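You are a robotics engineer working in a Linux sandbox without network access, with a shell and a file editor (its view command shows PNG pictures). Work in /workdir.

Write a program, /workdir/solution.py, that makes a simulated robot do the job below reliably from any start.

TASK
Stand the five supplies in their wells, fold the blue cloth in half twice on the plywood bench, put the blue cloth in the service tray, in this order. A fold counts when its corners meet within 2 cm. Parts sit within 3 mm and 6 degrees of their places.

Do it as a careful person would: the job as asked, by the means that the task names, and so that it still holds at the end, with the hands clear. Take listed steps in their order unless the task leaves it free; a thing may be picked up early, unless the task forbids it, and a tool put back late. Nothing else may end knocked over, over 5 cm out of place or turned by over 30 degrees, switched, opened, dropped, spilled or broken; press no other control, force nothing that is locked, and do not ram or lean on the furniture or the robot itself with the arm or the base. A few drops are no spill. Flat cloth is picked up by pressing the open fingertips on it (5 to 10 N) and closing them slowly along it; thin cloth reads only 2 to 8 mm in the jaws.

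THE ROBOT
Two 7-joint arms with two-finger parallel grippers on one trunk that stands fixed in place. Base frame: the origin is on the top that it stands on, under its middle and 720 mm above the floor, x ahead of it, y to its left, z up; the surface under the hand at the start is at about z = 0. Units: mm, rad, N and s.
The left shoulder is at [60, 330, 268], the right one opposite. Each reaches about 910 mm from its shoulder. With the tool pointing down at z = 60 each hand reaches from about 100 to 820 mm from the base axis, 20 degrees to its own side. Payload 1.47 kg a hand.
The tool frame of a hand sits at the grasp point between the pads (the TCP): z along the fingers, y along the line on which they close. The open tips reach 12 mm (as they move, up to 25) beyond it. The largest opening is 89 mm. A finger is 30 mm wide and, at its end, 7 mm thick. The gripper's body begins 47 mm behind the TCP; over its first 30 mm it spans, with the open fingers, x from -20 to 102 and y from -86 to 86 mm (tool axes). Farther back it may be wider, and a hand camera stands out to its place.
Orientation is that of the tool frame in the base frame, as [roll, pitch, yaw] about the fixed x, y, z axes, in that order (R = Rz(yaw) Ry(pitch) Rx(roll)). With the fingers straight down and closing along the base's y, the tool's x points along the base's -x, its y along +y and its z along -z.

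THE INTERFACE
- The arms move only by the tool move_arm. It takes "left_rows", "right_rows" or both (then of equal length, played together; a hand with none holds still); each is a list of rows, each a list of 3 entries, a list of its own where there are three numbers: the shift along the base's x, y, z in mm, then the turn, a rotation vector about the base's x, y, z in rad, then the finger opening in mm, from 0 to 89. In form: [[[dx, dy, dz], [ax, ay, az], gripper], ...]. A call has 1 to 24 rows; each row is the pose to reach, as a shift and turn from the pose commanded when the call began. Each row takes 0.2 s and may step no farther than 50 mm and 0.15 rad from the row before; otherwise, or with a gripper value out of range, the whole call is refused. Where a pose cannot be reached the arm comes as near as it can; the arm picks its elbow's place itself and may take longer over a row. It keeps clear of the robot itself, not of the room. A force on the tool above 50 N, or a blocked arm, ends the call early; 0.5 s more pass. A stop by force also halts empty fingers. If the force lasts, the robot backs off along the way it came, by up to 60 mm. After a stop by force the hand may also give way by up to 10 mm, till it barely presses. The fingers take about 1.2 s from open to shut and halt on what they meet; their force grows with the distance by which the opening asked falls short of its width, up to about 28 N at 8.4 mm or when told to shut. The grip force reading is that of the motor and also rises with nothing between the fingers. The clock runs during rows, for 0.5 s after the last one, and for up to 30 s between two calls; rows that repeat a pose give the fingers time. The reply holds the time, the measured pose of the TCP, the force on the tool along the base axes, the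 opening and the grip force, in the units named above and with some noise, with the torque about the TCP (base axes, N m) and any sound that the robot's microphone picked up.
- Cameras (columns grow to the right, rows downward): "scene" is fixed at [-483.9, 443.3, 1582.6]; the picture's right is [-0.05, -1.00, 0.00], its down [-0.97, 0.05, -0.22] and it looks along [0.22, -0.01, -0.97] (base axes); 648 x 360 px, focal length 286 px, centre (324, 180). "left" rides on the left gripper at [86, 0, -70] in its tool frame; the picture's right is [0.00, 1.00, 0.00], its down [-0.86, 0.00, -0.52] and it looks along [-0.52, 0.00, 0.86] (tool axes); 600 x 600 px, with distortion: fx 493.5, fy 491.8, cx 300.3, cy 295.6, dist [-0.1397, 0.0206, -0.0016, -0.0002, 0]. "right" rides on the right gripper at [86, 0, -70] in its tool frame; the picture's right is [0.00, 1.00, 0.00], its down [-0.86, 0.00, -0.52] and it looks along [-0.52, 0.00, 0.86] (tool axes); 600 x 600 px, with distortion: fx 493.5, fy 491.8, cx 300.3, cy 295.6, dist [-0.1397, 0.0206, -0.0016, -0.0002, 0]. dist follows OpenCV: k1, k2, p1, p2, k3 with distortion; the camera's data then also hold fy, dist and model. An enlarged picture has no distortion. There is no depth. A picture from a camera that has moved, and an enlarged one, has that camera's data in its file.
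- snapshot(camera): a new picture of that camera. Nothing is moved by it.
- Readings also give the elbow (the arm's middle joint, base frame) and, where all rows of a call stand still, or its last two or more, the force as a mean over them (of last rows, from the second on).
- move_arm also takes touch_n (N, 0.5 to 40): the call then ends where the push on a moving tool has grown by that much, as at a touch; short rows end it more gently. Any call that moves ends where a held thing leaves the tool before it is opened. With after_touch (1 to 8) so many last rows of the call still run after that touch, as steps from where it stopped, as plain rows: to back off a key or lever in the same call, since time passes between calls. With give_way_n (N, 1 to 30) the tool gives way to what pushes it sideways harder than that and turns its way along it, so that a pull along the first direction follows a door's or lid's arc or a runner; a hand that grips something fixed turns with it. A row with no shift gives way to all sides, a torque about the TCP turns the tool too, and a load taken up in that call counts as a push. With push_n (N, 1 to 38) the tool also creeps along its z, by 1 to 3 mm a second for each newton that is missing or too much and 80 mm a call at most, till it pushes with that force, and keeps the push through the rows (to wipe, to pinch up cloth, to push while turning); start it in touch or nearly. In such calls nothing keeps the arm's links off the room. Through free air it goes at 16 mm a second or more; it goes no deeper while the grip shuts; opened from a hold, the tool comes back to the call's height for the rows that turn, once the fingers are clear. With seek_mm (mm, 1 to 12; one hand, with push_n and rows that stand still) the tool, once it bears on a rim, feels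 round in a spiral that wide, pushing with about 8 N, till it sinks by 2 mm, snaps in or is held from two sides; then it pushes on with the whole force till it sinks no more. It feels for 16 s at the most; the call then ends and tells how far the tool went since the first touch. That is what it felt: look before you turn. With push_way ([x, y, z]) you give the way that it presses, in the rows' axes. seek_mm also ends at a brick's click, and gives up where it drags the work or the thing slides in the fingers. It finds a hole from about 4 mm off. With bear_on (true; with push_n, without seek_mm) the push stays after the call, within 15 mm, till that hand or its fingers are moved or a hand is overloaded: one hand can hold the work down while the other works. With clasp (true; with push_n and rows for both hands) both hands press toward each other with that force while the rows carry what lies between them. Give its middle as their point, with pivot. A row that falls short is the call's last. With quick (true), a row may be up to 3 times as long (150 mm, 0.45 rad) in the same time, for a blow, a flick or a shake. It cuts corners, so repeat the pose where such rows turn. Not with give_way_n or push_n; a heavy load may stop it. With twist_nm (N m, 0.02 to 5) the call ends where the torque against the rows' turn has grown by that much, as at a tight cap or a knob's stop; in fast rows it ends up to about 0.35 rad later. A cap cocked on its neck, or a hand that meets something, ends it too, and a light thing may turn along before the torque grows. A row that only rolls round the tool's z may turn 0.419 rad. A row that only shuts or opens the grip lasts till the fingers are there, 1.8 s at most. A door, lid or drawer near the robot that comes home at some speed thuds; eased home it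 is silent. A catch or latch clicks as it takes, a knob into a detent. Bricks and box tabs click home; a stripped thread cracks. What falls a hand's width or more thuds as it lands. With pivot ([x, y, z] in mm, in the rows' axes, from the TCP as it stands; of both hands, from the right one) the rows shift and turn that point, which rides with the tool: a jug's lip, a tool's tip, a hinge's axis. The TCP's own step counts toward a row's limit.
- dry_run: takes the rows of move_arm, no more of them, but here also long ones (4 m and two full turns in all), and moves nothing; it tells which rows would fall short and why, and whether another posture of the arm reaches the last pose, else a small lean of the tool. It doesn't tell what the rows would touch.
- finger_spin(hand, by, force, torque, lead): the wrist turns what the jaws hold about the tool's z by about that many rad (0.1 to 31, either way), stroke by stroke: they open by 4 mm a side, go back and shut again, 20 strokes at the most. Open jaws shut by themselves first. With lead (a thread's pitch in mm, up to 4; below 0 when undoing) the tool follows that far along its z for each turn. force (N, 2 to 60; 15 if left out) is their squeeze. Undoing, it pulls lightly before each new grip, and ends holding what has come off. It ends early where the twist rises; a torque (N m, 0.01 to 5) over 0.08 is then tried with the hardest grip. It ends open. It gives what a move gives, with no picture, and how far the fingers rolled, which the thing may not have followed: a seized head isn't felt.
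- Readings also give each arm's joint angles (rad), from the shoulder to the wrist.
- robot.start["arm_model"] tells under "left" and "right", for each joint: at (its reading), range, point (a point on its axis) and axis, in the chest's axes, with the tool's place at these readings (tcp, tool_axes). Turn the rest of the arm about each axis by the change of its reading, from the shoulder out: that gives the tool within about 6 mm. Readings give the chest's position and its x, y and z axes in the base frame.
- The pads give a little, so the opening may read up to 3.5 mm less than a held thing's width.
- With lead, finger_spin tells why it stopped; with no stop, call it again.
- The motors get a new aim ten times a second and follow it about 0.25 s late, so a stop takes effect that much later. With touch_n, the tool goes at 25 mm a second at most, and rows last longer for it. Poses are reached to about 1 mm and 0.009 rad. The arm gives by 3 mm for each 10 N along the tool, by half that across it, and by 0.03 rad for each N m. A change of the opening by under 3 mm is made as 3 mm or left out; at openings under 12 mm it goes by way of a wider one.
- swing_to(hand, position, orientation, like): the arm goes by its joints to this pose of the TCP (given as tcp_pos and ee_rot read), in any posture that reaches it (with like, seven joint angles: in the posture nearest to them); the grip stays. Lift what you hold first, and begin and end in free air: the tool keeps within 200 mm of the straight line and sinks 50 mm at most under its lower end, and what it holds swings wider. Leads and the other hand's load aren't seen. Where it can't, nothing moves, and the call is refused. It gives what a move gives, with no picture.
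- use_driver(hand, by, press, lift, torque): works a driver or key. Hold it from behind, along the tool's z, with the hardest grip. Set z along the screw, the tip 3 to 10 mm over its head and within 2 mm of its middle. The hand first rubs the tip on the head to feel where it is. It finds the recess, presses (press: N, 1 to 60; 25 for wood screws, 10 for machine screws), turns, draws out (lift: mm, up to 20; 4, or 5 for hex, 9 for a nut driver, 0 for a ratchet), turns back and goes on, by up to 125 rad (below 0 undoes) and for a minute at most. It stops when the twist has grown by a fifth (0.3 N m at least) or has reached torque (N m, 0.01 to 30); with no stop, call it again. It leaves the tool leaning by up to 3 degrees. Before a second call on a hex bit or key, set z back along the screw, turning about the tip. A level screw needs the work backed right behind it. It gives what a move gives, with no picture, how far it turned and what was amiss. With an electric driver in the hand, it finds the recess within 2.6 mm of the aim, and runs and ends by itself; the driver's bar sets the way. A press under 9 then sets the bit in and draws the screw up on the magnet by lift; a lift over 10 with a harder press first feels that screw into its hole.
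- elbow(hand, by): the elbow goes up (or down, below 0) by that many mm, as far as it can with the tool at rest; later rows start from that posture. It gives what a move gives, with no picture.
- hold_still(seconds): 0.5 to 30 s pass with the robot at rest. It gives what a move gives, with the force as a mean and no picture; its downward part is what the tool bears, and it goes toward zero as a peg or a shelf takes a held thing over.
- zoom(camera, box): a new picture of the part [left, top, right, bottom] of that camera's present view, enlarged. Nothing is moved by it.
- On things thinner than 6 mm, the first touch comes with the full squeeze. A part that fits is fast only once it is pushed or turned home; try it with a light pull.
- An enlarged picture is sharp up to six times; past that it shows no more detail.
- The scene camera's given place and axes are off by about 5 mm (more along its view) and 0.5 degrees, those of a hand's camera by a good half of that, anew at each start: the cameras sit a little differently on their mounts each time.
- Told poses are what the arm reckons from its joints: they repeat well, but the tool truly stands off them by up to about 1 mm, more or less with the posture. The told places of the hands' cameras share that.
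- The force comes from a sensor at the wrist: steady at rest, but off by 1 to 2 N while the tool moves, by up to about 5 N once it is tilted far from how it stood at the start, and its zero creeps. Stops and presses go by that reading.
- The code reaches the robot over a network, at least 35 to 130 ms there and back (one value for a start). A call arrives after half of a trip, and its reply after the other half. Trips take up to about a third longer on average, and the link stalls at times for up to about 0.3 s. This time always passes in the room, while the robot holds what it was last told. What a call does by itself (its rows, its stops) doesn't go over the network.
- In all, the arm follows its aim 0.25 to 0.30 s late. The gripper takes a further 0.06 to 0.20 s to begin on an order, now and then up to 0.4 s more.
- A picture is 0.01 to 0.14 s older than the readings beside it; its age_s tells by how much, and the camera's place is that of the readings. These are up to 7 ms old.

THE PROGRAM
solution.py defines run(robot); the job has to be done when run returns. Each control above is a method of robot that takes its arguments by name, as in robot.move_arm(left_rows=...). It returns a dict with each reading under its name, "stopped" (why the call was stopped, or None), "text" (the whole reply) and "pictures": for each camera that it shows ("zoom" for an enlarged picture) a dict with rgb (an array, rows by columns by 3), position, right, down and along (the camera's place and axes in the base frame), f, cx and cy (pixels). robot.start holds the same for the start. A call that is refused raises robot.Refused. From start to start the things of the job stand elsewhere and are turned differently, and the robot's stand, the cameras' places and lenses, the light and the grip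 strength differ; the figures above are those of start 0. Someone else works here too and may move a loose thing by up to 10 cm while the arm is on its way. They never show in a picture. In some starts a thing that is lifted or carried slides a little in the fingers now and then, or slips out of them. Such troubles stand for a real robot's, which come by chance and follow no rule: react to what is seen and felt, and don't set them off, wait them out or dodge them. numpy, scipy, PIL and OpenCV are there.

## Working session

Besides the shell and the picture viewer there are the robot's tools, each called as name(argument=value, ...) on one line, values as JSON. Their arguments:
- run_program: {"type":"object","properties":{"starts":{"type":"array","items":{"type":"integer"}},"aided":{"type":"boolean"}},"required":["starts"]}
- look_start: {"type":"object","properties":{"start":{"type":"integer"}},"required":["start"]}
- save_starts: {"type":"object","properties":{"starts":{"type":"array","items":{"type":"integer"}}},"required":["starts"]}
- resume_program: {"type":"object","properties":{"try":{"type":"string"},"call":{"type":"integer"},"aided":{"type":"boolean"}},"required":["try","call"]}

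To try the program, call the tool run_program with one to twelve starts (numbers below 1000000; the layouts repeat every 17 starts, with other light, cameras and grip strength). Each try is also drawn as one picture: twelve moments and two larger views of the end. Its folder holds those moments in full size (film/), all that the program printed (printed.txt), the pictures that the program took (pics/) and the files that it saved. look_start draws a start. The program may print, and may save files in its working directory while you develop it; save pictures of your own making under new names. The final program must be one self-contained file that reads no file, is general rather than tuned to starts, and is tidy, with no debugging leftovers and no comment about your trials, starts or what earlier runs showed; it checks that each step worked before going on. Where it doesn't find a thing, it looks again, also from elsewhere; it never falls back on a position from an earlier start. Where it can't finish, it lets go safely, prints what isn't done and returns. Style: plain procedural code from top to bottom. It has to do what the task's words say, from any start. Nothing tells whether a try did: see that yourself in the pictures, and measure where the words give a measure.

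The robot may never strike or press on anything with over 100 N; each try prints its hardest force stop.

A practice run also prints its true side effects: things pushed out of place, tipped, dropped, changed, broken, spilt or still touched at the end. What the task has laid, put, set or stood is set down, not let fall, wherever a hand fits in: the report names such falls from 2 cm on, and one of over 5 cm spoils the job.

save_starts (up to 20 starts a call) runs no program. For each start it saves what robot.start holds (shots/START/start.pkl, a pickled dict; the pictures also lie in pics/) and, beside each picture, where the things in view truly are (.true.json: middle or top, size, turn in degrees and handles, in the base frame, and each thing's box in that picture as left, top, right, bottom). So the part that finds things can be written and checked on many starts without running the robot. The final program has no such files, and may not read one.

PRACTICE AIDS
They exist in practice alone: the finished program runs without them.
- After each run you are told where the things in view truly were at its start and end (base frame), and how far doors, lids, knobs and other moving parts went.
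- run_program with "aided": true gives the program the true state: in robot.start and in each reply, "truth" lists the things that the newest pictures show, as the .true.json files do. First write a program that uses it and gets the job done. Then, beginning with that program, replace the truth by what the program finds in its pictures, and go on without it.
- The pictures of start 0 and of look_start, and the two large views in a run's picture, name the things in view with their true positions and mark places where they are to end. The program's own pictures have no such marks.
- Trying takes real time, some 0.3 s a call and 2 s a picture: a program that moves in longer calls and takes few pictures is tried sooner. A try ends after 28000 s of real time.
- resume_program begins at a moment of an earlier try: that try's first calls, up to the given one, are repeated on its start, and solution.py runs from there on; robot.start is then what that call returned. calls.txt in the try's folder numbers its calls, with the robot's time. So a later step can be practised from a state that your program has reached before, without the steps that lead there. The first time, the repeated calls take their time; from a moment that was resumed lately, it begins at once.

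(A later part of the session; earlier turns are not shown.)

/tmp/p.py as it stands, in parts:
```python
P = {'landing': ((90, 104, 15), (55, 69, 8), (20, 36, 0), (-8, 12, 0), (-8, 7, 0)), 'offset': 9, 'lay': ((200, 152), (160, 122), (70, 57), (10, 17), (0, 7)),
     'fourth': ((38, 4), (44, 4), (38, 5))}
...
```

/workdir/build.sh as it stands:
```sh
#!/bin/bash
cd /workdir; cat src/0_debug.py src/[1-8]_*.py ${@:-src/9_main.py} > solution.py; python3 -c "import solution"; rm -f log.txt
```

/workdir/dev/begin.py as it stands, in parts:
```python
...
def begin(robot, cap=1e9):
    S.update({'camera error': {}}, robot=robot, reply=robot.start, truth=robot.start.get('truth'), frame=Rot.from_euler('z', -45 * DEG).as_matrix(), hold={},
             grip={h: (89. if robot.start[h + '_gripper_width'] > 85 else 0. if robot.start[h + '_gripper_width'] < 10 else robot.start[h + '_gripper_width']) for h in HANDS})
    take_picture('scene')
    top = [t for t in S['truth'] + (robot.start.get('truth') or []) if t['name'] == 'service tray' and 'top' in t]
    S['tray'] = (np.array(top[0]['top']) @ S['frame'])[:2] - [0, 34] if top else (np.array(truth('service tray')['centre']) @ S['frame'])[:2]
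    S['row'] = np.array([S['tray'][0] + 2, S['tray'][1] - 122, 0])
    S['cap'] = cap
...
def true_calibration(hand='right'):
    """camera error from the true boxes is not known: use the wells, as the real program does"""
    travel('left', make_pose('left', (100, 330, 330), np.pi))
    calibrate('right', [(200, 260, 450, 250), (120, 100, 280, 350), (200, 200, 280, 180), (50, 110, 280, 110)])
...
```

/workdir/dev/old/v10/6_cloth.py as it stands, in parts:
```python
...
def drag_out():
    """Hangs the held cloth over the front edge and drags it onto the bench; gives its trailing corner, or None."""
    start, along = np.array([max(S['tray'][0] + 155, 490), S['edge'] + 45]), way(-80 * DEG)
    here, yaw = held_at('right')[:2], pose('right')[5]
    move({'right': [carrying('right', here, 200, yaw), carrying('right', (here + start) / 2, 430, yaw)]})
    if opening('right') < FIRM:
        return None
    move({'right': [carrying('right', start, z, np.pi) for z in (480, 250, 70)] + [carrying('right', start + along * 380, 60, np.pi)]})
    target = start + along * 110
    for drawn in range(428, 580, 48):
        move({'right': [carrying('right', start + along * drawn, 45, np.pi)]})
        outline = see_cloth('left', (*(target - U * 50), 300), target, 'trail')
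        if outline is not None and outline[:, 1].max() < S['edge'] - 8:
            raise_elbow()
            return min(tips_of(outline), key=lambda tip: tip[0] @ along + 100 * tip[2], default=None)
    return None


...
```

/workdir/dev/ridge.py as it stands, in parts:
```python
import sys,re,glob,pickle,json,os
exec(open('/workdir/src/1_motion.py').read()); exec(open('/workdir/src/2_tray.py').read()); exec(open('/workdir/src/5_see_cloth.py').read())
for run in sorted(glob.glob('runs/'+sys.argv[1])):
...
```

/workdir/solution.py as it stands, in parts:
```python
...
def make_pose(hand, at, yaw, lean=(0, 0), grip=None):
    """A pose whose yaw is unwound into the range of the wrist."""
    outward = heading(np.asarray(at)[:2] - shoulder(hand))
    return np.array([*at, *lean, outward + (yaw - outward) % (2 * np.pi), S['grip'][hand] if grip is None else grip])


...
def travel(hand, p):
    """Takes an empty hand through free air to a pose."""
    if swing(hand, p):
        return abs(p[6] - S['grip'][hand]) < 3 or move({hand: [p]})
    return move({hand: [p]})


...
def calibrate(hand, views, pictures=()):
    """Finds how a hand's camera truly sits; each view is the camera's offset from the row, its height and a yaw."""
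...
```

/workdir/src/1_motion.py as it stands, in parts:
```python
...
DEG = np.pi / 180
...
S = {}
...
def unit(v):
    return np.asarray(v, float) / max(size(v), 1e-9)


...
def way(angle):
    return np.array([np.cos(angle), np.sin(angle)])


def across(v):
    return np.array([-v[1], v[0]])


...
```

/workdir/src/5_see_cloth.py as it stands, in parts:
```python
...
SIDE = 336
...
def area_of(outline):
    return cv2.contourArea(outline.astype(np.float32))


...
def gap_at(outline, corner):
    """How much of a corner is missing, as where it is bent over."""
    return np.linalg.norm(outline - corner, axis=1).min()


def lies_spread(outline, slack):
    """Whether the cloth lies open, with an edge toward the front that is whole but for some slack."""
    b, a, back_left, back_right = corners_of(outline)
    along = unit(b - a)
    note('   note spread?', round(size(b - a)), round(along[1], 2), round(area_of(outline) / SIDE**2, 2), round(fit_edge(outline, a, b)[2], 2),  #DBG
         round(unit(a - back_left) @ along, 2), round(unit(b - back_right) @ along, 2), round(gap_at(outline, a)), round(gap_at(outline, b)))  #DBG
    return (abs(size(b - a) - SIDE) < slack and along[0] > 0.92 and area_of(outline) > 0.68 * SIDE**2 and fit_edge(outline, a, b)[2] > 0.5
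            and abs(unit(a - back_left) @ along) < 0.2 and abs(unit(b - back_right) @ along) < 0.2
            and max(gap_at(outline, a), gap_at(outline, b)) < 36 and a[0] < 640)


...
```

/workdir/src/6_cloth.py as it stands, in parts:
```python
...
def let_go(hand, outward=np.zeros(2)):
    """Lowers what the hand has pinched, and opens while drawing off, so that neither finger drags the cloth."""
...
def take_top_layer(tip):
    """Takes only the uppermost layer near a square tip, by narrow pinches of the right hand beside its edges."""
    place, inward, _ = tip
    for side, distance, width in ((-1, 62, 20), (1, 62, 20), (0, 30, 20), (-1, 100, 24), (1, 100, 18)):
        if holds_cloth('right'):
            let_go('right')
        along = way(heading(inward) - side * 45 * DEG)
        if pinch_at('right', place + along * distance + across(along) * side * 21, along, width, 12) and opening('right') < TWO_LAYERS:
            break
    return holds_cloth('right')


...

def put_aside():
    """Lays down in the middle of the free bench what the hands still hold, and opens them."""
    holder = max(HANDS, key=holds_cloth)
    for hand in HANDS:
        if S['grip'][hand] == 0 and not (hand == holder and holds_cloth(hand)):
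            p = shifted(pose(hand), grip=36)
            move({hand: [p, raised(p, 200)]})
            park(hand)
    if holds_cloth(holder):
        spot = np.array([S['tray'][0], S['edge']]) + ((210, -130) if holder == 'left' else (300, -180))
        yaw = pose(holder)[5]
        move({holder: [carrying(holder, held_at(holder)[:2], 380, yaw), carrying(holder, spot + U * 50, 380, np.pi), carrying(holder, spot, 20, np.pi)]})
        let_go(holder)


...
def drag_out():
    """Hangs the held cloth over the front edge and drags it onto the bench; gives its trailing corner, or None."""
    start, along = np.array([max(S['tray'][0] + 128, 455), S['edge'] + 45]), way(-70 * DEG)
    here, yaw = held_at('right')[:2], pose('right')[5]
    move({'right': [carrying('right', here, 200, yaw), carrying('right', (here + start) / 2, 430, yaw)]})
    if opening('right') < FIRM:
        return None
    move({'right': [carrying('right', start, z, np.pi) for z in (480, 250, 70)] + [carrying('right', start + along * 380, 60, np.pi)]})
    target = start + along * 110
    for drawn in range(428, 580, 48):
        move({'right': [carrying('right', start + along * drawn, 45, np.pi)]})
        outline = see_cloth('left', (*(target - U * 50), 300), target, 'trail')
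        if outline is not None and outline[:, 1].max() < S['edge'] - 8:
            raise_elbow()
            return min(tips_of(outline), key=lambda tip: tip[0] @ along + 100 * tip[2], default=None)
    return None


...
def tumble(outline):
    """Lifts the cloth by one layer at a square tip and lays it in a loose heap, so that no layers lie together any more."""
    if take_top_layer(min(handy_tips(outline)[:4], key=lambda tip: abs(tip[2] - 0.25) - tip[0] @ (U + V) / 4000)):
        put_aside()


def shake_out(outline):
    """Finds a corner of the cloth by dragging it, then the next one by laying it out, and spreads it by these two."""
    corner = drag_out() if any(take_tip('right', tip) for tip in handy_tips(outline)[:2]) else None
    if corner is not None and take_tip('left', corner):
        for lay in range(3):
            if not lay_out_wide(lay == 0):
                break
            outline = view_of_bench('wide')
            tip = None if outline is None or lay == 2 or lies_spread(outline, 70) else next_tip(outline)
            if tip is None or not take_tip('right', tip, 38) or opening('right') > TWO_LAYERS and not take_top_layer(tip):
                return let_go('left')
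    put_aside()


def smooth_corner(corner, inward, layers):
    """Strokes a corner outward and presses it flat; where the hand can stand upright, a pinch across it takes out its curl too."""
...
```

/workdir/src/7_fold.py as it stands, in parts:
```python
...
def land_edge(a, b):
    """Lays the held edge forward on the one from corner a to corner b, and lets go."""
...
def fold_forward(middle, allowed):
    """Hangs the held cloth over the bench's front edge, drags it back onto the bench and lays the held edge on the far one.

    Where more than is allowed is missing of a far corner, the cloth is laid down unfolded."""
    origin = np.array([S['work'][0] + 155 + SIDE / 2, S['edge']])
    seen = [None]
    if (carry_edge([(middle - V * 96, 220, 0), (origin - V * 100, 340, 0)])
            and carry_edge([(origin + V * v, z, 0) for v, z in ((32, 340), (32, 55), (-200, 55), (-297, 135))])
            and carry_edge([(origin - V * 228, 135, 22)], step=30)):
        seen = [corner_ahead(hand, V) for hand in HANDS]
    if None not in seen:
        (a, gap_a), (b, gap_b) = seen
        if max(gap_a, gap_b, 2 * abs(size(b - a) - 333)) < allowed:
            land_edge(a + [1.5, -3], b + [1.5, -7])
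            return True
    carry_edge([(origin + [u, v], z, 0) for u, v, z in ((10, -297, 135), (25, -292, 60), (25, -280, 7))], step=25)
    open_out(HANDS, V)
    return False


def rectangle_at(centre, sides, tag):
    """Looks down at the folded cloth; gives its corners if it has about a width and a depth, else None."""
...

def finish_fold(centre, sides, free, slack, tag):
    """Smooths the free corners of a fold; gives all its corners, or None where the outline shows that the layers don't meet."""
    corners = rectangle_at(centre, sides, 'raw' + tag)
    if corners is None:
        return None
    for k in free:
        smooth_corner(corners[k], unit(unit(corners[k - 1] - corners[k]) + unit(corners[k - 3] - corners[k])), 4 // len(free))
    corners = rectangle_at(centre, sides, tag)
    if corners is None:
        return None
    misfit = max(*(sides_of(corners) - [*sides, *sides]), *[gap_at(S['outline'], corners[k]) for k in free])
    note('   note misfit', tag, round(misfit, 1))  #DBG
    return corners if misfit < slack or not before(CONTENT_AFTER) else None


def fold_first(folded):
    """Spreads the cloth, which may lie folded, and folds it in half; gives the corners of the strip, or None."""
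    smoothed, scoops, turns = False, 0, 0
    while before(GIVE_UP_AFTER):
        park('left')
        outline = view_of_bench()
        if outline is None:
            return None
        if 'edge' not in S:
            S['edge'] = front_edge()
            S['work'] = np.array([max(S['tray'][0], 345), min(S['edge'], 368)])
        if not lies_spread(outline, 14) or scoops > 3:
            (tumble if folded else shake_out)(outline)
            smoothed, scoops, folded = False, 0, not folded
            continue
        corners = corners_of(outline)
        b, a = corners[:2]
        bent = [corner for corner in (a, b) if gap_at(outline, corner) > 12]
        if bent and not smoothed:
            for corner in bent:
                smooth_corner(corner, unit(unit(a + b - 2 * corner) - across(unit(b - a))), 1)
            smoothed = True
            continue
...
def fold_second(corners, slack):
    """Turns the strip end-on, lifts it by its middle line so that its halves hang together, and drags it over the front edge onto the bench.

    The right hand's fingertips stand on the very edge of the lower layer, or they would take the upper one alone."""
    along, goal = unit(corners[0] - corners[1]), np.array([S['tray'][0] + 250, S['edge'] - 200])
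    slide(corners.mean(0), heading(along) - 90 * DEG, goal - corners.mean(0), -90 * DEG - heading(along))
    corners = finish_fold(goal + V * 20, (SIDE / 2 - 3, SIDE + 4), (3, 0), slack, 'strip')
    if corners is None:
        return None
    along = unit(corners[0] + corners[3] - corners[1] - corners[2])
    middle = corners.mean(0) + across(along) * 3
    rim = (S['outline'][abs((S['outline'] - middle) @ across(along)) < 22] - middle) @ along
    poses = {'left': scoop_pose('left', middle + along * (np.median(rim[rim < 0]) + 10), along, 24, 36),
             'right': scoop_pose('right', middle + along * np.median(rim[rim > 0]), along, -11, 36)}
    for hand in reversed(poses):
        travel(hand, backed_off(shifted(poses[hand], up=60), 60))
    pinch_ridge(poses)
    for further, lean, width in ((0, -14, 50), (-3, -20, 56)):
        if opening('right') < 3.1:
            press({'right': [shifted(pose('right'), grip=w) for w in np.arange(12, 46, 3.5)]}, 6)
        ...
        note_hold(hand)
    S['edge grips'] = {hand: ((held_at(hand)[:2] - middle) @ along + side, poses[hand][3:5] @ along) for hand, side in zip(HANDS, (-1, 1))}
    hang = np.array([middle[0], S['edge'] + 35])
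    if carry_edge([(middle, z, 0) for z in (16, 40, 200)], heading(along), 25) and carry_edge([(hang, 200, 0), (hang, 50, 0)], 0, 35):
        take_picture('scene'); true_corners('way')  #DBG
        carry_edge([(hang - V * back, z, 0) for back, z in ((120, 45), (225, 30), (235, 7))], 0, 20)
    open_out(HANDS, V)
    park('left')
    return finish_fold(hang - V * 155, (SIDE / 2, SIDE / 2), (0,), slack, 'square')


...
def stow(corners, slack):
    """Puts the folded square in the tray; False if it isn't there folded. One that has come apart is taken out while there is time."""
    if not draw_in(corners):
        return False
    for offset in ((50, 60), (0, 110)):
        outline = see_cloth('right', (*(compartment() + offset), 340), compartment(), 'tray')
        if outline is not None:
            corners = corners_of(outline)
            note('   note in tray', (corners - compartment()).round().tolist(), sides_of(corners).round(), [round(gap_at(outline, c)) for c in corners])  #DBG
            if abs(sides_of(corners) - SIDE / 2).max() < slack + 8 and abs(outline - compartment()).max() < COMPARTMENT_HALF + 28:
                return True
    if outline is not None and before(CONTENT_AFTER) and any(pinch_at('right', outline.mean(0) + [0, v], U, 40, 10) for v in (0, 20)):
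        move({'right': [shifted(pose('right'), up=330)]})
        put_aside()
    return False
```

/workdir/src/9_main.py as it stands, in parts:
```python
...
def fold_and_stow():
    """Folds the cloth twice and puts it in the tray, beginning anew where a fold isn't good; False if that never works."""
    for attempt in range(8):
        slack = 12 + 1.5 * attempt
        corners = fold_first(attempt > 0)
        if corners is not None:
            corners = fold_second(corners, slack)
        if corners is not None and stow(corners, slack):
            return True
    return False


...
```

```bash
cd /workdir; ls runs/115_start100 | grep -v '^K' ; ls runs/115_start100/film | head -30; ls runs/031_* | head -20; cat dev/errs2.py
```

```text
calls.txt
film
film.png
log.txt
pics
printed.txt
solution.py
00_0s.png
01_28s.png
02_74s.png
03_100s.png
04_130s.png
05_185s.png
06_229s.png
07_324s.png
08_406s.png
09_497s.png
10_625s.png
11_648s.png
calls.txt
film
film.png
log.txt
pics
printed.txt
solution.py
import sys,re,json,numpy as np,glob,os
np.set_printoptions(precision=0,suppress=True,linewidth=200)
f=lambda a:'('+','.join(f'{x:3.0f}' for x in a)+')'
for run in sorted(glob.glob('runs/'+sys.argv[1])):
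    order=None; line=run[5:]
    for l in open(run+'/log.txt'):
        if l.startswith('== supplies'): line+=' '+l.strip()
        m=re.match(r'\s+note (sides|misfit|in tray|pinched napkin|corner)(.*)',l)
        if m: line+='  '+m[1][:6]+re.sub(r'\[\[.*\]\]|^ [a-z]+','',m[2]).replace(', ',',').replace('. ',' ')[:32]
        m=re.match(r'\s+CLOTH (\w+) (\d+) (\[\[.*\]\]) ',l)
        if not m: continue
        tag,t,C=m[1],int(m[2]),np.array(json.loads(m[3]),float)
        if tag=='ahead':
            top=np.argsort(-C[:,2])[:2]; bot=[k for k in range(4) if k not in top]
            tl,tr=sorted(top,key=lambda k:C[k,0]); bl,br=sorted(bot,key=lambda k:C[k,0]); order=[tl,bl,br,tr]
        if tag in('folded','strip','rawstrip'):
            c=C[order]
            if tag!='folded': c=np.column_stack([-c[:,1],c[:,0],c[:,2]])
            line+=f'\n   {t:4d} {tag[:6]:6s} L{f(c[0]-c[1])} R{f(c[3]-c[2])} {max(np.linalg.norm(c[0]-c[1]),np.linalg.norm(c[3]-c[2])):3.0f}'
        if tag in('rawsquare','square','tray'):
            c=C[order]; a=np.radians({'square':45,'rawsquare':45,'ready':5,'tray':40}[tag]); d=c[:,:2]-c[1:3,:2].mean(0)
            x,y=[np.array([np.cos(a+s),np.sin(a+s)]) for s in (-np.pi/4,np.pi/4)]
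            loc=np.column_stack([d@x,d@y,c[:,2]])
            D=np.linalg.norm(c[:,None]-c,axis=2).max(); D2=np.linalg.norm(c[:,None,:2]-c[:,:2],axis=2).max()
            line+=f'\n   {t:4d} {tag[:6]:6s} '+' '.join(n+f(p) for n,p in zip(('TL','BL','BR','TR'),loc))+f' max {D:3.0f} flat {D2:3.0f}'
    print(line)
```

```bash
cd /workdir; python3 dev/errs2.py '115_*'; ls src dev | head -80
```

```text
115_start100 == supplies [] 282 [0, 0, 0, 1, 1]
    482 folded L(  5,-11,  1) R(  4,-23, -2)  23  sides [340 167 340 168.] [6,3,1,0] 57
    497 rawstr L(  5,-11,  0) R(  4,-23, -3)  24  sides [167 339 169 341.] [2,0,1,6] 57
    534 strip  L(  7, -8,  1) R(  4,-19,  0)  19  sides [166 339 162 336.] [2,1,1,2] 56  misfit 2.0  pinche 3.6 4.3
    574 rawsqu TL( -3,  1,  5) BL(  0,  2,  3) BR(  0, -2,  2) TR( -4,-10,  1) max  13 flat  13  sides [170 172 171 172.] [3,1,2,3] 29
    592 square TL( -3, -0,  6) BL(  0,  2,  4) BR(  0, -2,  2) TR( -4,-11,  1) max  14 flat  14  sides [169 172 172 169.] [1,3,2,3] 29  misfit 4.5  sides [169 172 171 170.] [1,2,1,3] 29  corner 4.0
    633 tray   TL( -3, -5, 11) BL( -0,  1, 10) BR(  0, -1,  8) TR( -1, -3,  6) max   7 flat   7  in tra  [169 171 166 173.] [2,1,3,6]
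115_start101 == supplies ['paste jar'] 760 [0, 2, 0, 0, 19]
    993 folded L(  8, -4, -2) R(  5,-17,  3)  18  sides [344 156 337 168.] [12,3,1,1] 5
   1009 rawstr L( 10,  2, -1) R(  5,-16,  3)  17  sides [158 338 168 344.] [3,0,9,13] 5
   1048 strip  L( 10, 11, -3) R(  6,-22,  1)  23  sides [163 336 161 340.] [10,0,2,12]   misfit 12.2  pinche 6.0 2.4  pinche 3.2 4.1
   1102 rawsqu TL(  4, -6,  4) BL( -6,  9,  4) BR(  6, -9,  5) TR(  8,-21,  1) max  34 flat  34  sides [171 171 173 180.] [13,0,2,4] 3
   1126 square TL(  2, -5,  7) BL( -8,  9,  5) BR(  8, -9,  5) TR( 10,-20,  1) max  34 flat  34  sides [168 171 173 176.] [12,1,2,3] 2  misfit 12.4  sides [168 170 173 177.] [12,1,2,4] 2  corner 4.3
   1170 tray   TL( -3, -6, 14) BL( -8,  8, 10) BR(  8, -8, 13) TR( 11,-14, 10) max  29 flat  29  in tra  [183 170 165 185.] [18,2,3,8]
115_start102 == supplies [] 201 [0, 0, 0, 0, 0]
    363 folded L(  7, -5,  1) R( -1, -8,  1)   9  sides [338 165 339 166.] [3,3,1,2] 56
    378 rawstr L(  6, -5,  0) R(  2, -9,  1)   9  sides [166 338 166 336.] [2,2,2,4] 56
    425 strip  L( 10, -1,  1) R(  1,-10,  1)  10  sides [158 338 162 329.] [1,2,2,4] 55  misfit 3.6  pinche 7.1 4.3
    473 rawsqu TL( -2, -2, 18) BL(  2, -0,  7) BR( -2,  0,  2) TR(  6,-12,  1) max  21 flat  14  sides [167 172 171 169.] [2,2,1,3] 28
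    496 square TL( -4, -3,  9) BL(  1, -1,  8) BR( -1,  1,  2) TR(  5,-10,  1) max  14 flat  13  sides [165 173 171 168.] [2,2,1,3] 28  misfit 4.7  sides [166 172 171 169.] [3,2,1,3] 28  corner 3.7
    538 tray   TL( -2, -5, 13) BL(  1, -1, 11) BR( -1,  1,  7) TR(  6, -6,  5) max  11 flat   9  in tra  [170 174 164 169.] [3,1,4,3]
115_start103 == supplies [] 291 [0, 0, 0, 1, 1]
    762 folded L(  9,-15,  5) R( -7, -3,  1)  18  sides [334 166 340 163.] [1,3,0,1] 56
    778 rawstr L(  8,-12,  6) R( -5, -5,  1)  16  sides [167 341 166 330.] [2,1,1,1] 56
    821 strip  L(  7, -9,  6) R( -6, -8,  2)  13  sides [159 337 165 326.] [2,2,1,0] 55  misfit 1.9  pinche 4.0 4.4
    859 rawsqu TL( -3,-13, 11) BL( -1, -0,  3) BR(  1,  0,  1) TR(  1,-13,  3) max  17 flat  14  sides [168 172 170 168.] [0,2,2,4] 28
    882 square TL( -2,-11,  9) BL( -2, -0,  3) BR(  2,  0,  1) TR(  2,-13,  3) max  14 flat  13  sides [165 172 170 167.] [3,3,2,4] 28  misfit 4.1  sides [166 172 171 168.] [3,3,2,3] 28  corner 3.6
    924 tray   TL( -1,-11, 14) BL( -1, -1,  8) BR(  1,  1,  6) TR(  2, -6,  7) max  14 flat  11  in tra  [167 170 167 171.] [3,1,7,5]
115_start104 == supplies [] 453 [0, 1, 3, 4, 0]
    832 folded L( 10,-16,  2) R( -9,-12, -2)  19  sides [330 166 340 165.] [1,2,2,1] 55
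    847 rawstr L( 11,-15,  2) R(-10,-12, -2)  19  sides [166 338 166 329.] [2,2,1,1] 55
    894 strip  L( 17,-10,  2) R(  2, -8,  3)  20  sides [163 336 166 330.] [1,3,2,2] 55  misfit 2.3  pinche 3.6 3.2
    930 rawsqu TL(-15, -4,  6) BL( -2,  1,  2) BR(  2, -1,  1) TR(  0, -7,  1) max  18 flat  17  sides [168 172 170 168.] [5,2,1,4] 28
    954 square TL(-18, -9,  8) BL( -1,  2,  4) BR(  1, -2,  2) TR(  0, -8,  1) max  21 flat  20  sides [166 172 170 166.] [3,3,1,4] 28  misfit 3.5  sides [167 170 170 166.] [3,2,1,4] 28  corner 3.6
    996 tray   TL(-18,-13, 13) BL( -1,  1, 10) BR(  1, -1,  7) TR(  2, -4,  6) max  23 flat  22  in tra  [168 169 166 171.] [2,1,3,5]
115_start105 == supplies [] 268 [0, 2, 0, 0, 0]
    440 folded L(  6,-12,  2) R( -9, -4, 13)  16  sides [337 169 342 166.] [1,1,1,2] 56
    455 rawstr L(  8,-10,  1) R( -8, -4, 13)  16  sides [169 341 166 335.] [1,1,2,2] 56
    503 strip  L(  2, -9,  1) R( -1,  1,  5)   9  sides [162 340 163 330.] [1,2,1,1] 55  misfit 1.3  pinche 3.6 4.4
    548 rawsqu TL( -5, -2, 15) BL(  2,  1, 11) BR( -2, -1,  4) TR(  5,-11,  1) max  19 flat  13  sides [169 174 171 170.] [0,3,3,5] 29
    571 square TL(-10, -6,  9) BL(  2,  1,  5) BR( -2, -1,  4) TR(  2,-12,  1) max  17 flat  15  sides [168 173 171 168.] [1,2,2,4] 29  misfit 5.3  sides [169 173 171 169.] [1,2,2,5] 29  corner 4.0
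    614 tray   TL( -8, -4, 13) BL(  2,  0,  7) BR( -2, -0,  6) TR(  3, -8,  5) max  14 flat  11  in tra  [173 176 150 156.] [5,1,10,1]
115_start106 == supplies [] 322 [0, 0, 2, 1, 0]
   1024 folded L(  4,-31, 16) R(  2, -9,  4)  35  sides [330 167 338 166.] [7,5,1,1] 55
   1039 rawstr L(  9,-29, 15) R(  3, -9,  3)  34  sides [167 337 166 329.] [5,1,2,7] 55
   1084 strip  L( 15,-28, 12) R(  7, -2,  7)  34  sides [161 333 164 330.] [4,3,2,6] 54  misfit 5.9  pinche 4.0 4.0
   1130 rawsqu TL(-19, -5, 17) BL(  0,  0,  2) BR(  0,  0,  1) TR( -2, -7,  1) max  25 flat  20  sides [171 172 171 170.] [5,4,2,4] 29
   1154 square TL(-20, -5,  7) BL(  0,  0,  2) BR( -0, -0,  1) TR( -2, -8,  1) max  21 flat  21  sides [171 172 171 169.] [4,5,2,3] 29  misfit 4.1  sides [171 170 171 170.] [5,4,2,4] 28  corner 3.5
   1196 tray   TL(-19, -7, 11) BL(  1,  0,  7) BR( -1, -0,  6) TR( -1, -4,  5) max  22 flat  22  in tra  [167 170 166 171.] [3,1,9,3]
115_start107 == supplies [] 276 [1, 0, 0, 0, 0]
    576 folded L( 17, -6, 19) R( -3, -5, 12)  26  sides [335 163 337 165.] [2,1,1,2] 55
    591 rawstr L( 18, -5, 17) R( -1, -4,  8)  25  sides [164 338 166 333.] [1,1,4,4] 55
    631 strip  L( 14, -1,  2) R( -3,  0,  2)  14  sides [162 338 164 331.] [1,1,1,2] 55  misfit 2.2  pinche 4.0 4.0
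    668 rawsqu TL( -2, -8, 15) BL(  1,  0,  3) BR( -1, -0,  2) TR(  3, -9,  1) max  15 flat  10  sides [167 173 169 169.] [2,1,2,6] 28
    691 square TL( -4, -8,  6) BL(  2,  0,  3) BR( -2, -0,  2) TR(  2, -8,  1) max  10 flat  10  sides [166 172 169 167.] [4,2,1,5] 28  misfit 4.4  sides [166 171 169 168.] [4,2,1,4] 28  corner 4.0
    735 tray   TL( -2, -5, 12) BL(  1,  1,  8) BR( -1, -1,  7) TR(  5, -5,  6) max   9 flat   7  in tra  [166 170 167 172.] [3,1,4,5]
115_start108 == supplies [] 279 [0, 0, 3, 0, 0]
    507 folded L(  8, -5,  2) R(  1,-19, -1)  19  sides [340 167 340 166.] [6,1,1,1] 56
    522 rawstr L(  8, -5,  2) R(  2,-19, -1)  19  sides [167 339 166 339.] [1,1,1,6] 56
    561 strip  L(  8, -5,  2) R(  4,-26, -3)  26  sides [165 338 161 336.] [1,1,2,5] 56  misfit 5.4  pinche 4.0 4.0
    595 rawsqu TL( -6, -1,  8) BL( -1,  4,  8) BR(  1, -4,  1) TR( -1,-10,  1) max  15 flat  13  sides [169 172 169 169.] [1,1,2,4] 28
    614 square TL( -6, -1,  7) BL( -0,  3,  6) BR(  0, -3,  1) TR( -0,-10,  1) max  14 flat  13  sides [166 172 169 168.] [1,2,2,4] 28  misfit 4.0  sides [167 172 170 169.] [2,3,2,4] 28  corner 4.8
    656 tray   TL( -5,  0, 12) BL( -0,  2, 11) BR(  0, -2,  6) TR(  0, -5,  5) max  10 flat   8  in tra  [171 174 155 173.] [3,2,4,2]
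115_start109 == supplies [] 336 [0, 0, 0, 2, 1]
    498 folded L( 13, -5, 14) R( -6, -8, 16)  20  sides [331 160 340 163.] [2,2,1,2] 55
    515 rawstr L( 15, -4, 15) R( -4, -7, 15)  22  sides [159 340 166 332.] [1,0,2,4] 55
    557 strip  L( 11, -4, 12) R( -1,  1,  6)  17  sides [150 337 165 327.] [0,0,2,1] 54  misfit 1.1  pinche 3.9 3.2
    598 rawsqu TL(-14, -4, 20) BL(  0,  2,  4) BR(  0, -2,  3) TR(  5, -6,  1) max  27 flat  19  sides [172 174 170 169.] [4,2,1,2] 28
    622 square TL( -8, -4, 16) BL(  0,  2,  4) BR(  0, -2,  3) TR(  6, -6,  1) max  21 flat  14  sides [168 173 172 164.] [6,1,2,2] 28  misfit 5.7  sides [169 172 172 165.] [6,1,2,2] 28  corner 3.9
    665 tray   TL( -8, -4, 20) BL( -0,  2,  8) BR(  0, -2,  7) TR(  6, -4,  7) max  19 flat  14  in tra  [172 172 164 166.] [6,1,5,4]
115_start110 == supplies [] 321 [1, 0, 1, 0, 1]
    504 folded L( 12,  1,  7) R(  1,-10,  2)  14  sides [337 167 338 167.] [5,3,1,2] 56
    520 rawstr L( 12,  1,  7) R(  1, -9,  2)  14  sides [166 338 168 337.] [2,1,1,6] 56
    557 strip  L( 11, -6,  1) R(  2, -6,  1)  13  sides [165 335 163 339.] [3,2,2,7] 55  misfit 6.8  pinche 4.3 4.1
    598 rawsqu TL( -4,  1,  7) BL(  6,  3,  5) BR( -6, -3,  2) TR( -6,-12,  1) max  20 flat  19  sides [184 178 166 172.] [3,13,4,7] 3
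    618 square TL(-10, -4,  6) BL(  6,  3,  5) BR( -6, -3,  2) TR( -8,-11,  1) max  20 flat  19  sides [183 178 167 171.] [3,14,4,6] 3  misfit 15.0
115_start111 == supplies [] 364 [0, 0, 3, 0, 2]
    568 folded L( 20, -5,  9) R( -1,-12,  9)  22  sides [336 168 340 168.] [3,7,2,1] 56
    583 rawstr L( 20, -5,  9) R( -1,-14,  9)  22  sides [167 338 168 336.] [7,2,1,3] 56
    630 strip  L( 17,  1,  6) R( -4,-12,  3)  18  sides [161 334 166 325.] [5,3,1,3] 55  misfit 5.0  pinche 3.1 4.7
    665 rawsqu TL( -4, -0, 20) BL( -6, -2, 16) BR(  6,  2,  6) TR(  2, -7,  1) max  21 flat  12  sides [173 174 169 171.] [6,2,3,2] 29
    684 square TL( -5, -1, 12) BL( -3,  1, 11) BR(  3, -1,  4) TR(  0,-10,  1) max  15 flat  11  sides [171 173 170 170.] [5,2,3,3] 29  misfit 5.4  sides [171 172 170 170.] [5,2,2,2] 29  corner 4.0
    726 tray   TL( -6, -7, 23) BL( -3, -0, 23) BR(  3,  0, 17) TR(  3, -3, 13) max  14 flat  12  in tra  [174 171 167 174.] [5,1,3,4]
dev:
begin.py
brief.sh
count
crop.py
data.py
dig.sh
errs.py
errs2.py
exp.py
exp_cloth.py
exp_common.py
exp_crimp.py
exp_d1.py
exp_e1.py
exp_e10.py
exp_e11.py
exp_e12.py
exp_e2.py
exp_e3.py
exp_e4.py
exp_e5.py
exp_e6.py
exp_e7.py
exp_e8.py
exp_e9.py
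exp_f1.py
exp_f2.py
exp_h1.py
exp_iron.py
exp_m1.py
exp_n1.py
exp_n2.py
exp_n3.py
exp_n4.py
exp_n5.py
exp_p1.py
exp_park.py
exp_q1.py
exp_q2.py
exp_q3.py
exp_r1.py
exp_roll.py
exp_s1.py
exp_supplies.py
exp_t1.py
exp_views.py
exp_way.py
go.sh
grid.py
k.py
kin.py
last.sh
lib.py
mix.py
mm.py
mont.py
old
p0.py
raw.py
res.sh
ridge.py
seq.py
sh.sh
show.sh
t_survey.py
variants
zoomc.py

src:
0_debug.py
1_motion.py
2_tray.py
3_see_supplies.py
4_supplies.py
5_see_cloth.py
6_cloth.py
7_fold.py
9_main.py
```

```bash
cd /workdir; cat dev/exp_cloth.py; cat dev/begin.py | head -40; for f in runs/115_*; do echo "$f: $(grep -E 'note spread|== supplies|CLOTH (bench|wide|trail|folded)' $f/log.txt | sed -E 's/ *note spread\?/ ?/; s/ *CLOTH ([a-z]+) ([0-9]+) .*/\1@\2/' | tr '\n' ' ' | cut -c1-1100)"; done
```

```text
def run(robot):
    begin(robot, P['cap'])
    try:
        true_calibration()
        corners = fold_first(False, 25)
        corners = None if corners is None else fold_second(corners, 25)
        print('stowed', corners is not None and stow(corners))
    except Late:
        print('late')


class Late(Exception): pass
def begin(robot, cap=1e9):
    S.update({'camera error': {}}, robot=robot, reply=robot.start, truth=robot.start.get('truth'), frame=Rot.from_euler('z', -45 * DEG).as_matrix(), hold={},
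             grip={h: (89. if robot.start[h + '_gripper_width'] > 85 else 0. if robot.start[h + '_gripper_width'] < 10 else robot.start[h + '_gripper_width']) for h in HANDS})
    take_picture('scene')
    top = [t for t in S['truth'] + (robot.start.get('truth') or []) if t['name'] == 'service tray' and 'top' in t]
    S['tray'] = (np.array(top[0]['top']) @ S['frame'])[:2] - [0, 34] if top else (np.array(truth('service tray')['centre']) @ S['frame'])[:2]
    S['row'] = np.array([S['tray'][0] + 2, S['tray'][1] - 122, 0])
    S['cap'] = cap
_take = take_picture
def take_picture(hand):
    if S['reply']['time'] > S.get('cap', 1e9): raise Late()
    return _take(hand)
def true_calibration(hand='right'):
    """camera error from the true boxes is not known: use the wells, as the real program does"""
    travel('left', make_pose('left', (100, 330, 330), np.pi))
    calibrate('right', [(200, 260, 450, 250), (120, 100, 280, 350), (200, 200, 280, 180), (50, 110, 280, 110)])
def side_view():
    if P.get('watch'):
        at = held_at('right')
        travel('left', camera_pose('left', np.array([at[0] - 330, at[1] + 60, 200]), [at[0], at[1], 150], 180 * DEG))
        keep('hang', picture=take_picture('left'))
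        park('left')
    return True
runs/115_start100: == supplies [] 282 [0, 0, 0, 1, 1] bench@290  ? 191 -0.61 0.19 0.55 0.05 0.15 8 2 trail@323 trail@325 trail@327 wide@360  ? 431 -0.29 0.44 0.41 -0.41 0.02 6 1 wide@395  ? 330 -0.04 0.87 0.85 0.0 0.05 2 0 bench@403  ? 330 -0.04 0.91 0.86 -0.01 0.05 2 0 bench@441  ? 336 0.1 0.75 1.0 -0.01 -0.03 2 3 folded@482 
runs/115_start101: == supplies ['paste jar'] 760 [0, 2, 0, 0, 19] bench@769  ? 201 -0.42 0.2 0.23 0.1 0.52 27 6 trail@798 trail@800 wide@838  ? 409 -0.31 0.39 0.26 -0.3 -0.0 6 1 wide@875  ? 331 -0.01 0.9 0.89 0.01 0.08 26 1 bench@884  ? 331 -0.01 0.94 0.89 0.01 0.08 26 2 bench@911  ? 323 0.01 0.96 0.89 0.05 0.07 4 2 bench@952  ? 333 0.06 0.74 1.0 -0.03 -0.04 3 1 folded@993 
runs/115_start102: == supplies [] 201 [0, 0, 0, 0, 0] bench@209  ? 183 0.66 0.22 0.55 -0.15 0.03 14 50 trail@242 trail@244 wide@276  ? 338 0.43 0.47 0.3 -0.0 -0.0 6 205 wide@313  ? 334 0.06 0.89 0.99 -0.02 0.07 1 1 bench@322  ? 334 0.06 0.94 0.99 0.02 0.07 1 1 folded@363 
runs/115_start103: == supplies [] 291 [0, 0, 0, 1, 1] bench@298  ? 158 0.01 0.21 0.72 -0.16 -0.33 12 34 trail@330 trail@332 trail@334 wide@389  ? 288 0.29 0.46 0.14 -0.09 -0.26 3 146 wide@491  ? 291 0.13 0.79 0.99 -0.04 0.06 2 1 bench@500  ? 290 0.13 0.82 0.99 0.02 0.06 1 1 bench@592  ? 285 0.03 0.83 1.0 -0.02 -0.01 1 1 trail@626 trail@628 trail@630 wide@670  ? 303 0.13 0.48 0.22 -0.3 -0.45 11 120 wide@709  ? 336 0.04 0.85 0.85 -0.05 0.14 2 2 bench@718  ? 336 0.04 0.88 0.84 -0.08 0.14 1 2 folded@762 
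runs/115_start104: == supplies [] 453 [0, 1, 3, 4, 0] bench@461  ? 194 -0.21 0.18 0.62 -0.18 0.24 12 36 trail@495 trail@497 wide@532  ? 317 -0.28 0.42 0.8 -0.4 -0.29 36 33 wide@566  ? 331 -0.4 0.61 0.42 -0.23 0.07 10 1 wide@601 bench@609  ? 333 -0.51 0.61 0.57 0.0 0.0 12 47 bench@674  ? 201 -0.25 0.21 0.64 0.11 -0.09 10 22 trail@708 trail@710 wide@745  ? 399 -0.31 0.41 0.37 -0.28 0.01 10 1 wide@782  ? 334 0.12 0.8 0.72 -0.0 0.17 5 2 bench@790  ? 333 0.12 0.82 0.74 -0.01 0.17 5 2 folded@832 
runs/115_start105: == supplies [] 268 [0, 2, 0, 0, 0] bench@276  ? 204 -0.14 0.2 0.47 -0.28 -0.0 57 53 trail@312 trail@314 wide@351  ? 377 -0.37 0.38 0.9 -0.0 -0.0 22 5 wide@388  ? 333 -0.37 0.76 0.99 -0.07 -0.0 2 2 bench@396  ? 333 -0.37 0.79 1.0 -0.05 -0.0 2 2 folded@440 
runs/115_start106: == supplies [] 322 [0, 0, 2, 1, 0] bench@330  ? 197 -0.55 0.19 0.65 -0.62 -0.25 35 3 trail@358 trail@360 bench@400  ? 168 -0.68 0.16 0.65 -0.15 -0.04 13 6 bench@444  ? 157 -0.58 0.16 0.7 -0.08 0.09 19 18 trail@474 wide@506  ? 176 0.09 0.25 0.43 -0.07 0.06 9 42 wide@545  ? 342 0.04 0.71 0.53 -0.3 0.06 60 4 wide@582 bench@590  ? 334 0.03 0.69 0.37 -0.28 0.09 42 6 bench@689  ? 325 -0.04 0.75 0.61 -0.27 0.04 41 2 trail@724 trail@726 wide@761  ? 400 -0.33 0.4 0.83 0.0 0.0 7 11 wide@798  ? 331 -0.1 0.76 0.57 -0.17 0.1 37 1 wide@833 bench@841  ? 327 0.06 0.75 0.41 0.08 0.16 8 1 bench@869  ? 174 -0.75 0.21 0.53 -0.04 0.11 46 18 trail@901 trail@903 wide@937  ? 425 -0.35 0.42 0.9 -0.0 -0.0 21 2 wide@975  ? 332 0.06 0.81 0.85 -0.05 0.17 5 4 bench@983  ? 332 0.06 0.82 0.85 0.03 0.17 5 4 folded@1024 
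runs/115_start107: == supplies [] 276 [1, 0, 0, 0, 0] bench@284  ? 257 -0.22 0.22 0.43 -0.24 0.47 9 60 trail@314 trail@316 wide@354  ? 308 0.49 0.43 0.17 -0.0 -0.0 20 191 wide@433  ? 248 -0.07 0.49 0.42 0.2 0.1 113 2 wide@501 bench@510  ? 330 -0.09 0.83 0.93 -0.03 0.03 16 0 bench@534  ? 324 -0.08 0.87 0.91 0.01 0.02 2 1 folded@576 
runs/115_start108: == supplies [] 279 [0, 0, 3, 0, 0] bench@287  ? 170 0.14 0.21 0.42 -0.2 0.06 24 44 trail@316 trail@318 wide@346  ? 335 0.39 0.44 0.32 0.0 0.0 6 213 wide@416  ? 333 -0.12 0.88 1.0 -0.06 0.05 0 0 bench@423  ? 332 -0.12 0.92 1.0 -0.04 0.05 0 0 bench@462  ? 335 0.08 0.75 1.0 -0.05 -0.04 0 1 folded@507 
runs/115_start109: == supplies [] 336 [0, 0, 0, 2, 1] bench@345  ? 224 0.6 0.23 0.37 0.0 0.0 26 80 trail@375 trail@377 wide@411  ? 417 -0.34 0.4 0.32 -0.28 0.0 10 1 wide@448  ? 333 0.01 0.9 0.97 -0.05 0.06 10 0 bench@456  ? 333 0.01 0.93 0.97 -0.02 0.06 10 0 folded@498 
runs/115_start110: == supplies [] 321 [1, 0, 1, 0, 1] bench@329  ? 127 0.15 0.2 0.44 -0.08 -0.33 4 25 trail@363 trail@365 wide@398  ? 337 0.32 0.42 0.13 0.0 0.0 8 194 wide@455  ? 333 -0.02 0.78 0.58 -0.1 0.12 2 1 bench@464  ? 333 -0.02 0.82 0.57 -0.07 0.12 2 0 folded@504 bench@622  ? 182 -0.02 0.26 0.97 -0.09 -0.0 13 3 bench@649  ? 163 -0.16 0.2 0.57 0.01 -0.06 30 17 trail@699 wide@732  ? 338 -0.13 0.68 0.41 -0.13 -0.09 9 45 wide@776  ? 328 -0.36 0.61 0.55 -0.22 0.11 5 47 wide@807 bench@814  ? 322 -0.32 0.65 0.64 -0.21 0.03 5 33 bench@917  ? 330 -0.37 0.67 0.63 -0.25 0.02 4 0 trail@951 trail@953 wide@983  ? 393 -0.26 0.4 0.44 -0.0 -0.0 13 5 wide@1020  ? 198 -0.35 0.56 0.95 -0.04 -0.35 1 16 wide@1115 
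runs/115_start111: == supplies [] 364 [0, 0, 3, 0, 2] bench@372  ? 175 0.48 0.2 0.26 0.23 0.35 43 84 trail@405 trail@407 wide@440  ? 155 0.66 0.44 0 0.18 -0.29 18 89 wide@476  ? 331 -0.02 0.88 0.96 -0.01 0.05 10 1 bench@483  ? 331 -0.02 0.92 0.95 0.0 0.05 10 1 bench@525  ? 333 0.05 0.77 0.97 -0.05 -0.06 1 0 folded@568 
```

```bash
cd /workdir; python3 - <<'E'
import re
def sub(f,a,b,n=1):
    s=open(f).read(); assert s.count(a)>=1,(f,a); open(f,'w').write(s.replace(a,b) if n==0 else s.replace(a,b,n))
F='src/7_fold.py'
sub(F,'land_edge(a + [1.5, -3], b + [1.5, -7])','land_edge(a + [-1, 5], b + [-1, -2])')
sub(F,'across(along) * 3\n','across(along) * 4.5\n')
sub(F,'''def finish_fold(centre, sides, free, slack, tag):
    """Smooths the free corners of a fold; gives all its corners, or None where the outline shows that the layers don't meet."""
    corners = rectangle_at(centre, sides, 'raw' + tag)
    if corners is None:
        return None
    for k in free:
        smooth_corner(corners[k], unit(unit(corners[k - 1] - corners[k]) + unit(corners[k - 3] - corners[k])), 4 // len(free))
''','''def finish_fold(centre, sides, layers, slack, tag):
    """Smooths the corner that will end on top; gives the fold's corners, or None where its outline shows that the layers don't meet."""
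    corners = rectangle_at(centre, sides, 'raw' + tag)
    if corners is None:
        return None
    smooth_corner(corners[0], unit(unit(corners[1] - corners[0]) + unit(corners[3] - corners[0])), layers)
''')
sub(F,"*[gap_at(S['outline'], corners[k]) for k in free])","gap_at(S['outline'], corners[0]) + 2)")
sub(F,"(SIDE / 2 - 3, SIDE + 4), (3, 0), slack","(SIDE / 2, SIDE + 4), 2, slack")
sub(F,"(SIDE / 2, SIDE / 2), (0,), slack","(SIDE / 2, SIDE / 2), 4, slack")
sub(F,'''def fold_first(folded):
    """Spreads the cloth, which may lie folded, and folds it in half; gives the corners of the strip, or None."""''','''def fold_first(flat):
    """Spreads the cloth, which lies flat or in a heap, and folds it in half; gives the corners of the strip, or None."""''')
sub(F,'''            (tumble if folded else shake_out)(outline)
            smoothed, scoops, folded = False, 0, not folded
''','''            flat = tumble(outline) if flat and area_of(outline) < 0.55 * SIDE**2 else shake_out(outline)
            smoothed, scoops = False, 0
''')
sub('src/9_main.py','slack = 12 + 1.5 * attempt','slack = 14 + 1.5 * attempt')
sub(F,"< slack + 8 and","< slack + 8 and")
F='src/6_cloth.py'
sub(F,'''        put_aside()


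def shake_out(outline):
    """Finds a corner of the cloth by dragging it, then the next one by laying it out, and spreads it by these two."""''','''        put_aside()
    return False


def shake_out(outline):
    """Finds a corner of the cloth by dragging it, then the next one by laying it out, and spreads it by these two; True if it ends laid flat."""''')
sub(F,'''                return let_go('left')
    put_aside()
''','''                let_go('left')
                return True
    put_aside()
    return False
''')
sub(F,"((-1, 62, 20), (1, 62, 20), (0, 30, 20), (-1, 100, 24), (1, 100, 18))","((-1, 62, 20), (1, 62, 23), (0, 30, 20), (-1, 100, 28), (1, 100, 34))")
sub(F,"np.array([max(S['tray'][0] + 128, 455), S['edge'] + 45]), way(-70 * DEG)","np.array([max(S['tray'][0] + 155, 490), S['edge'] + 45]), way(-80 * DEG)")
F='src/5_see_cloth.py'
sub(F,"along[0] > 0.92 and area_of(outline) > 0.68 * SIDE**2","along[0] > 0.85 and area_of(outline) > 0.58 * SIDE**2")
sub(F,"@ along) < 0.2 and abs(unit(b - back_right) @ along) < 0.2","@ along) < 0.33 and abs(unit(b - back_right) @ along) < 0.33")
sub(F,"gap_at(outline, b)) < 36","gap_at(outline, b)) < 45")
E
grep -n "def drag_out" -A18 dev/old/v10/6_cloth.py; grep -n "def drag_out" -A18 dev/old/v9/6_cloth.py | head -30; ls dev/variants; cat dev/go.sh; cat dev/mix.py | head -30
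```

```text
142:def drag_out():
143-    """Hangs the held cloth over the front edge and drags it onto the bench; gives its trailing corner, or None."""
144-    start, along = np.array([max(S['tray'][0] + 155, 490), S['edge'] + 45]), way(-80 * DEG)
145-    here, yaw = held_at('right')[:2], pose('right')[5]
146-    move({'right': [carrying('right', here, 200, yaw), carrying('right', (here + start) / 2, 430, yaw)]})
147-    if opening('right') < FIRM:
148-        return None
149-    move({'right': [carrying('right', start, z, np.pi) for z in (480, 250, 70)] + [carrying('right', start + along * 380, 60, np.pi)]})
150-    target = start + along * 110
151-    for drawn in range(428, 580, 48):
152-        move({'right': [carrying('right', start + along * drawn, 45, np.pi)]})
153-        outline = see_cloth('left', (*(target - U * 50), 300), target, 'trail')
154-        if outline is not None and outline[:, 1].max() < S['edge'] - 8:
155-            raise_elbow()
156-            return min(tips_of(outline), key=lambda tip: tip[0] @ along + 100 * tip[2], default=None)
157-    return None
158-
159-
160-def lay_out_wide(first):
135:def drag_out():
136-    """Hangs the held cloth over the front edge and drags it onto the bench; gives its trailing corner, or None."""
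137-    start, along = np.array([max(S['tray'][0] + 155, 490), S['edge'] + 45]), way(-80 * DEG)
138-    here, yaw = held_at('right')[:2], pose('right')[5]
139-    move({'right': [carrying('right', here, 200, yaw), carrying('right', (here + start) / 2, 430, yaw)]})
140-    if opening('right') < FIRM:
141-        return None
142-    move({'right': [carrying('right', start, z, np.pi) for z in (480, 250, 70)] + [carrying('right', start + along * 380, 60, np.pi)]})
143-    target = start + along * 110
144-    for drawn in range(428, 580, 48):
145-        move({'right': [carrying('right', start + along * drawn, 45, np.pi)]})
146-        outline = see_cloth('left', (*(target - U * 50), 300), target, 'trail')
147-        if outline is not None and outline[:, 1].max() < S['edge'] - 8:
148-            raise_elbow()
149-            return min(tips_of(outline), key=lambda tip: tip[0] @ along + 100 * tip[2], default=None)
150-    return None
151-
152-
153-def lay_out_wide(first):
dev/variants
#!/bin/bash
# go.sh 'python statements changing P'
cd /workdir; (cat /tmp/p0.py; echo "$1") > /tmp/p.py; ./build.sh /tmp/p.py dev/begin.py ${2:-dev/exp_f1.py}
import cv2,sys,glob,numpy as np,os,pickle,re
# mix.py run regex cols size : top views where they exist (cropped), else the raw pictures
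run,pat,cols,out=sys.argv[1],sys.argv[2],int(sys.argv[3]),int(sys.argv[4]); half=int(os.environ.get('HALF',160)); ims=[]
for f in sorted(glob.glob(f'runs/{run}/K*.pkl')):
    if not re.search(pat,os.path.basename(f)): continue
    if os.path.exists(f[:-3]+'png'):
        im=cv2.imread(f[:-3]+'png'); ys,xs=np.nonzero(im.min(2)>250)
        cx,cy=((xs.min()+xs.max())//2,(ys.min()+ys.max())//2) if len(xs) else (300,400)
        im=cv2.copyMakeBorder(im,half,half,half,half,0)[cy:cy+2*half,cx:cx+2*half]
    else: im=np.ascontiguousarray(pickle.load(open(f,'rb'))['picture']['rgb'][...,::-1])
    im=cv2.resize(im,(out,out),interpolation=cv2.INTER_AREA if out<len(im) else cv2.INTER_CUBIC)
    cv2.putText(im,f.split('/')[1].replace('_start','/')+' '+os.path.basename(f)[:-4],(3,13),0,0.45,(0,255,255),1); ims.append(im)
while len(ims)%cols: ims.append(ims[0]*0)
cv2.imwrite('/tmp/m.png',np.vstack([np.hstack(ims[i:i+cols]) for i in range(0,len(ims),cols)]))
```

```bash
cd /workdir; python3 - <<'E'
def sub(f,a,b,n=1):
    s=open(f).read(); assert s.count(a)>=1,(f,a); open(f,'w').write(s.replace(a,b) if n==0 else s.replace(a,b,n))
F='src/7_fold.py'
sub(F,"gap_at(S['outline'], corners[0]) + 2)","*[gap_at(S['outline'], corner) + 2 for corner in corners])")
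sub(F,'''            flat = tumble(outline) if flat and area_of(outline) < 0.55 * SIDE**2 else shake_out(outline)
''','''            if flat and area_of(outline) < 0.55 * SIDE**2:
                tumble(outline)
                flat = False
            else:
                flat = shake_out(outline)
''')
sub(F,"< slack + 8 and","< slack + 6 and")
sub('src/6_cloth.py','''        put_aside()
    return False


def shake_out''','''        put_aside()


def shake_out''')
E
cat > dev/exp_cloth2.py <<'E'
def run(robot):
    begin(robot, P['cap'])
    try:
        true_calibration()
        travel('right', make_pose('right', (720, -230, 330), np.pi))
        calibrate('left', [(0, 60, 450, 180), (0, 60, 250, 100), (0, 106, 240, 270), (0, 180, 200, 270)])
        print('stowed', fold_and_stow())
    except Late:
        print('late')
E
echo "P = dict(cap=600)" > /tmp/p.py; sed -n '/^def fold_and_stow/,/^def run/p' src/9_main.py | head -n -1 > /tmp/fs.py; ./build.sh /tmp/p.py /tmp/fs.py dev/begin.py dev/exp_cloth2.py; python3 -m pyflakes solution.py 2>/dev/null | head; mkdir -p dev/old/v12; cp src/* dev/old/v12/
```

```text
(no output)
```

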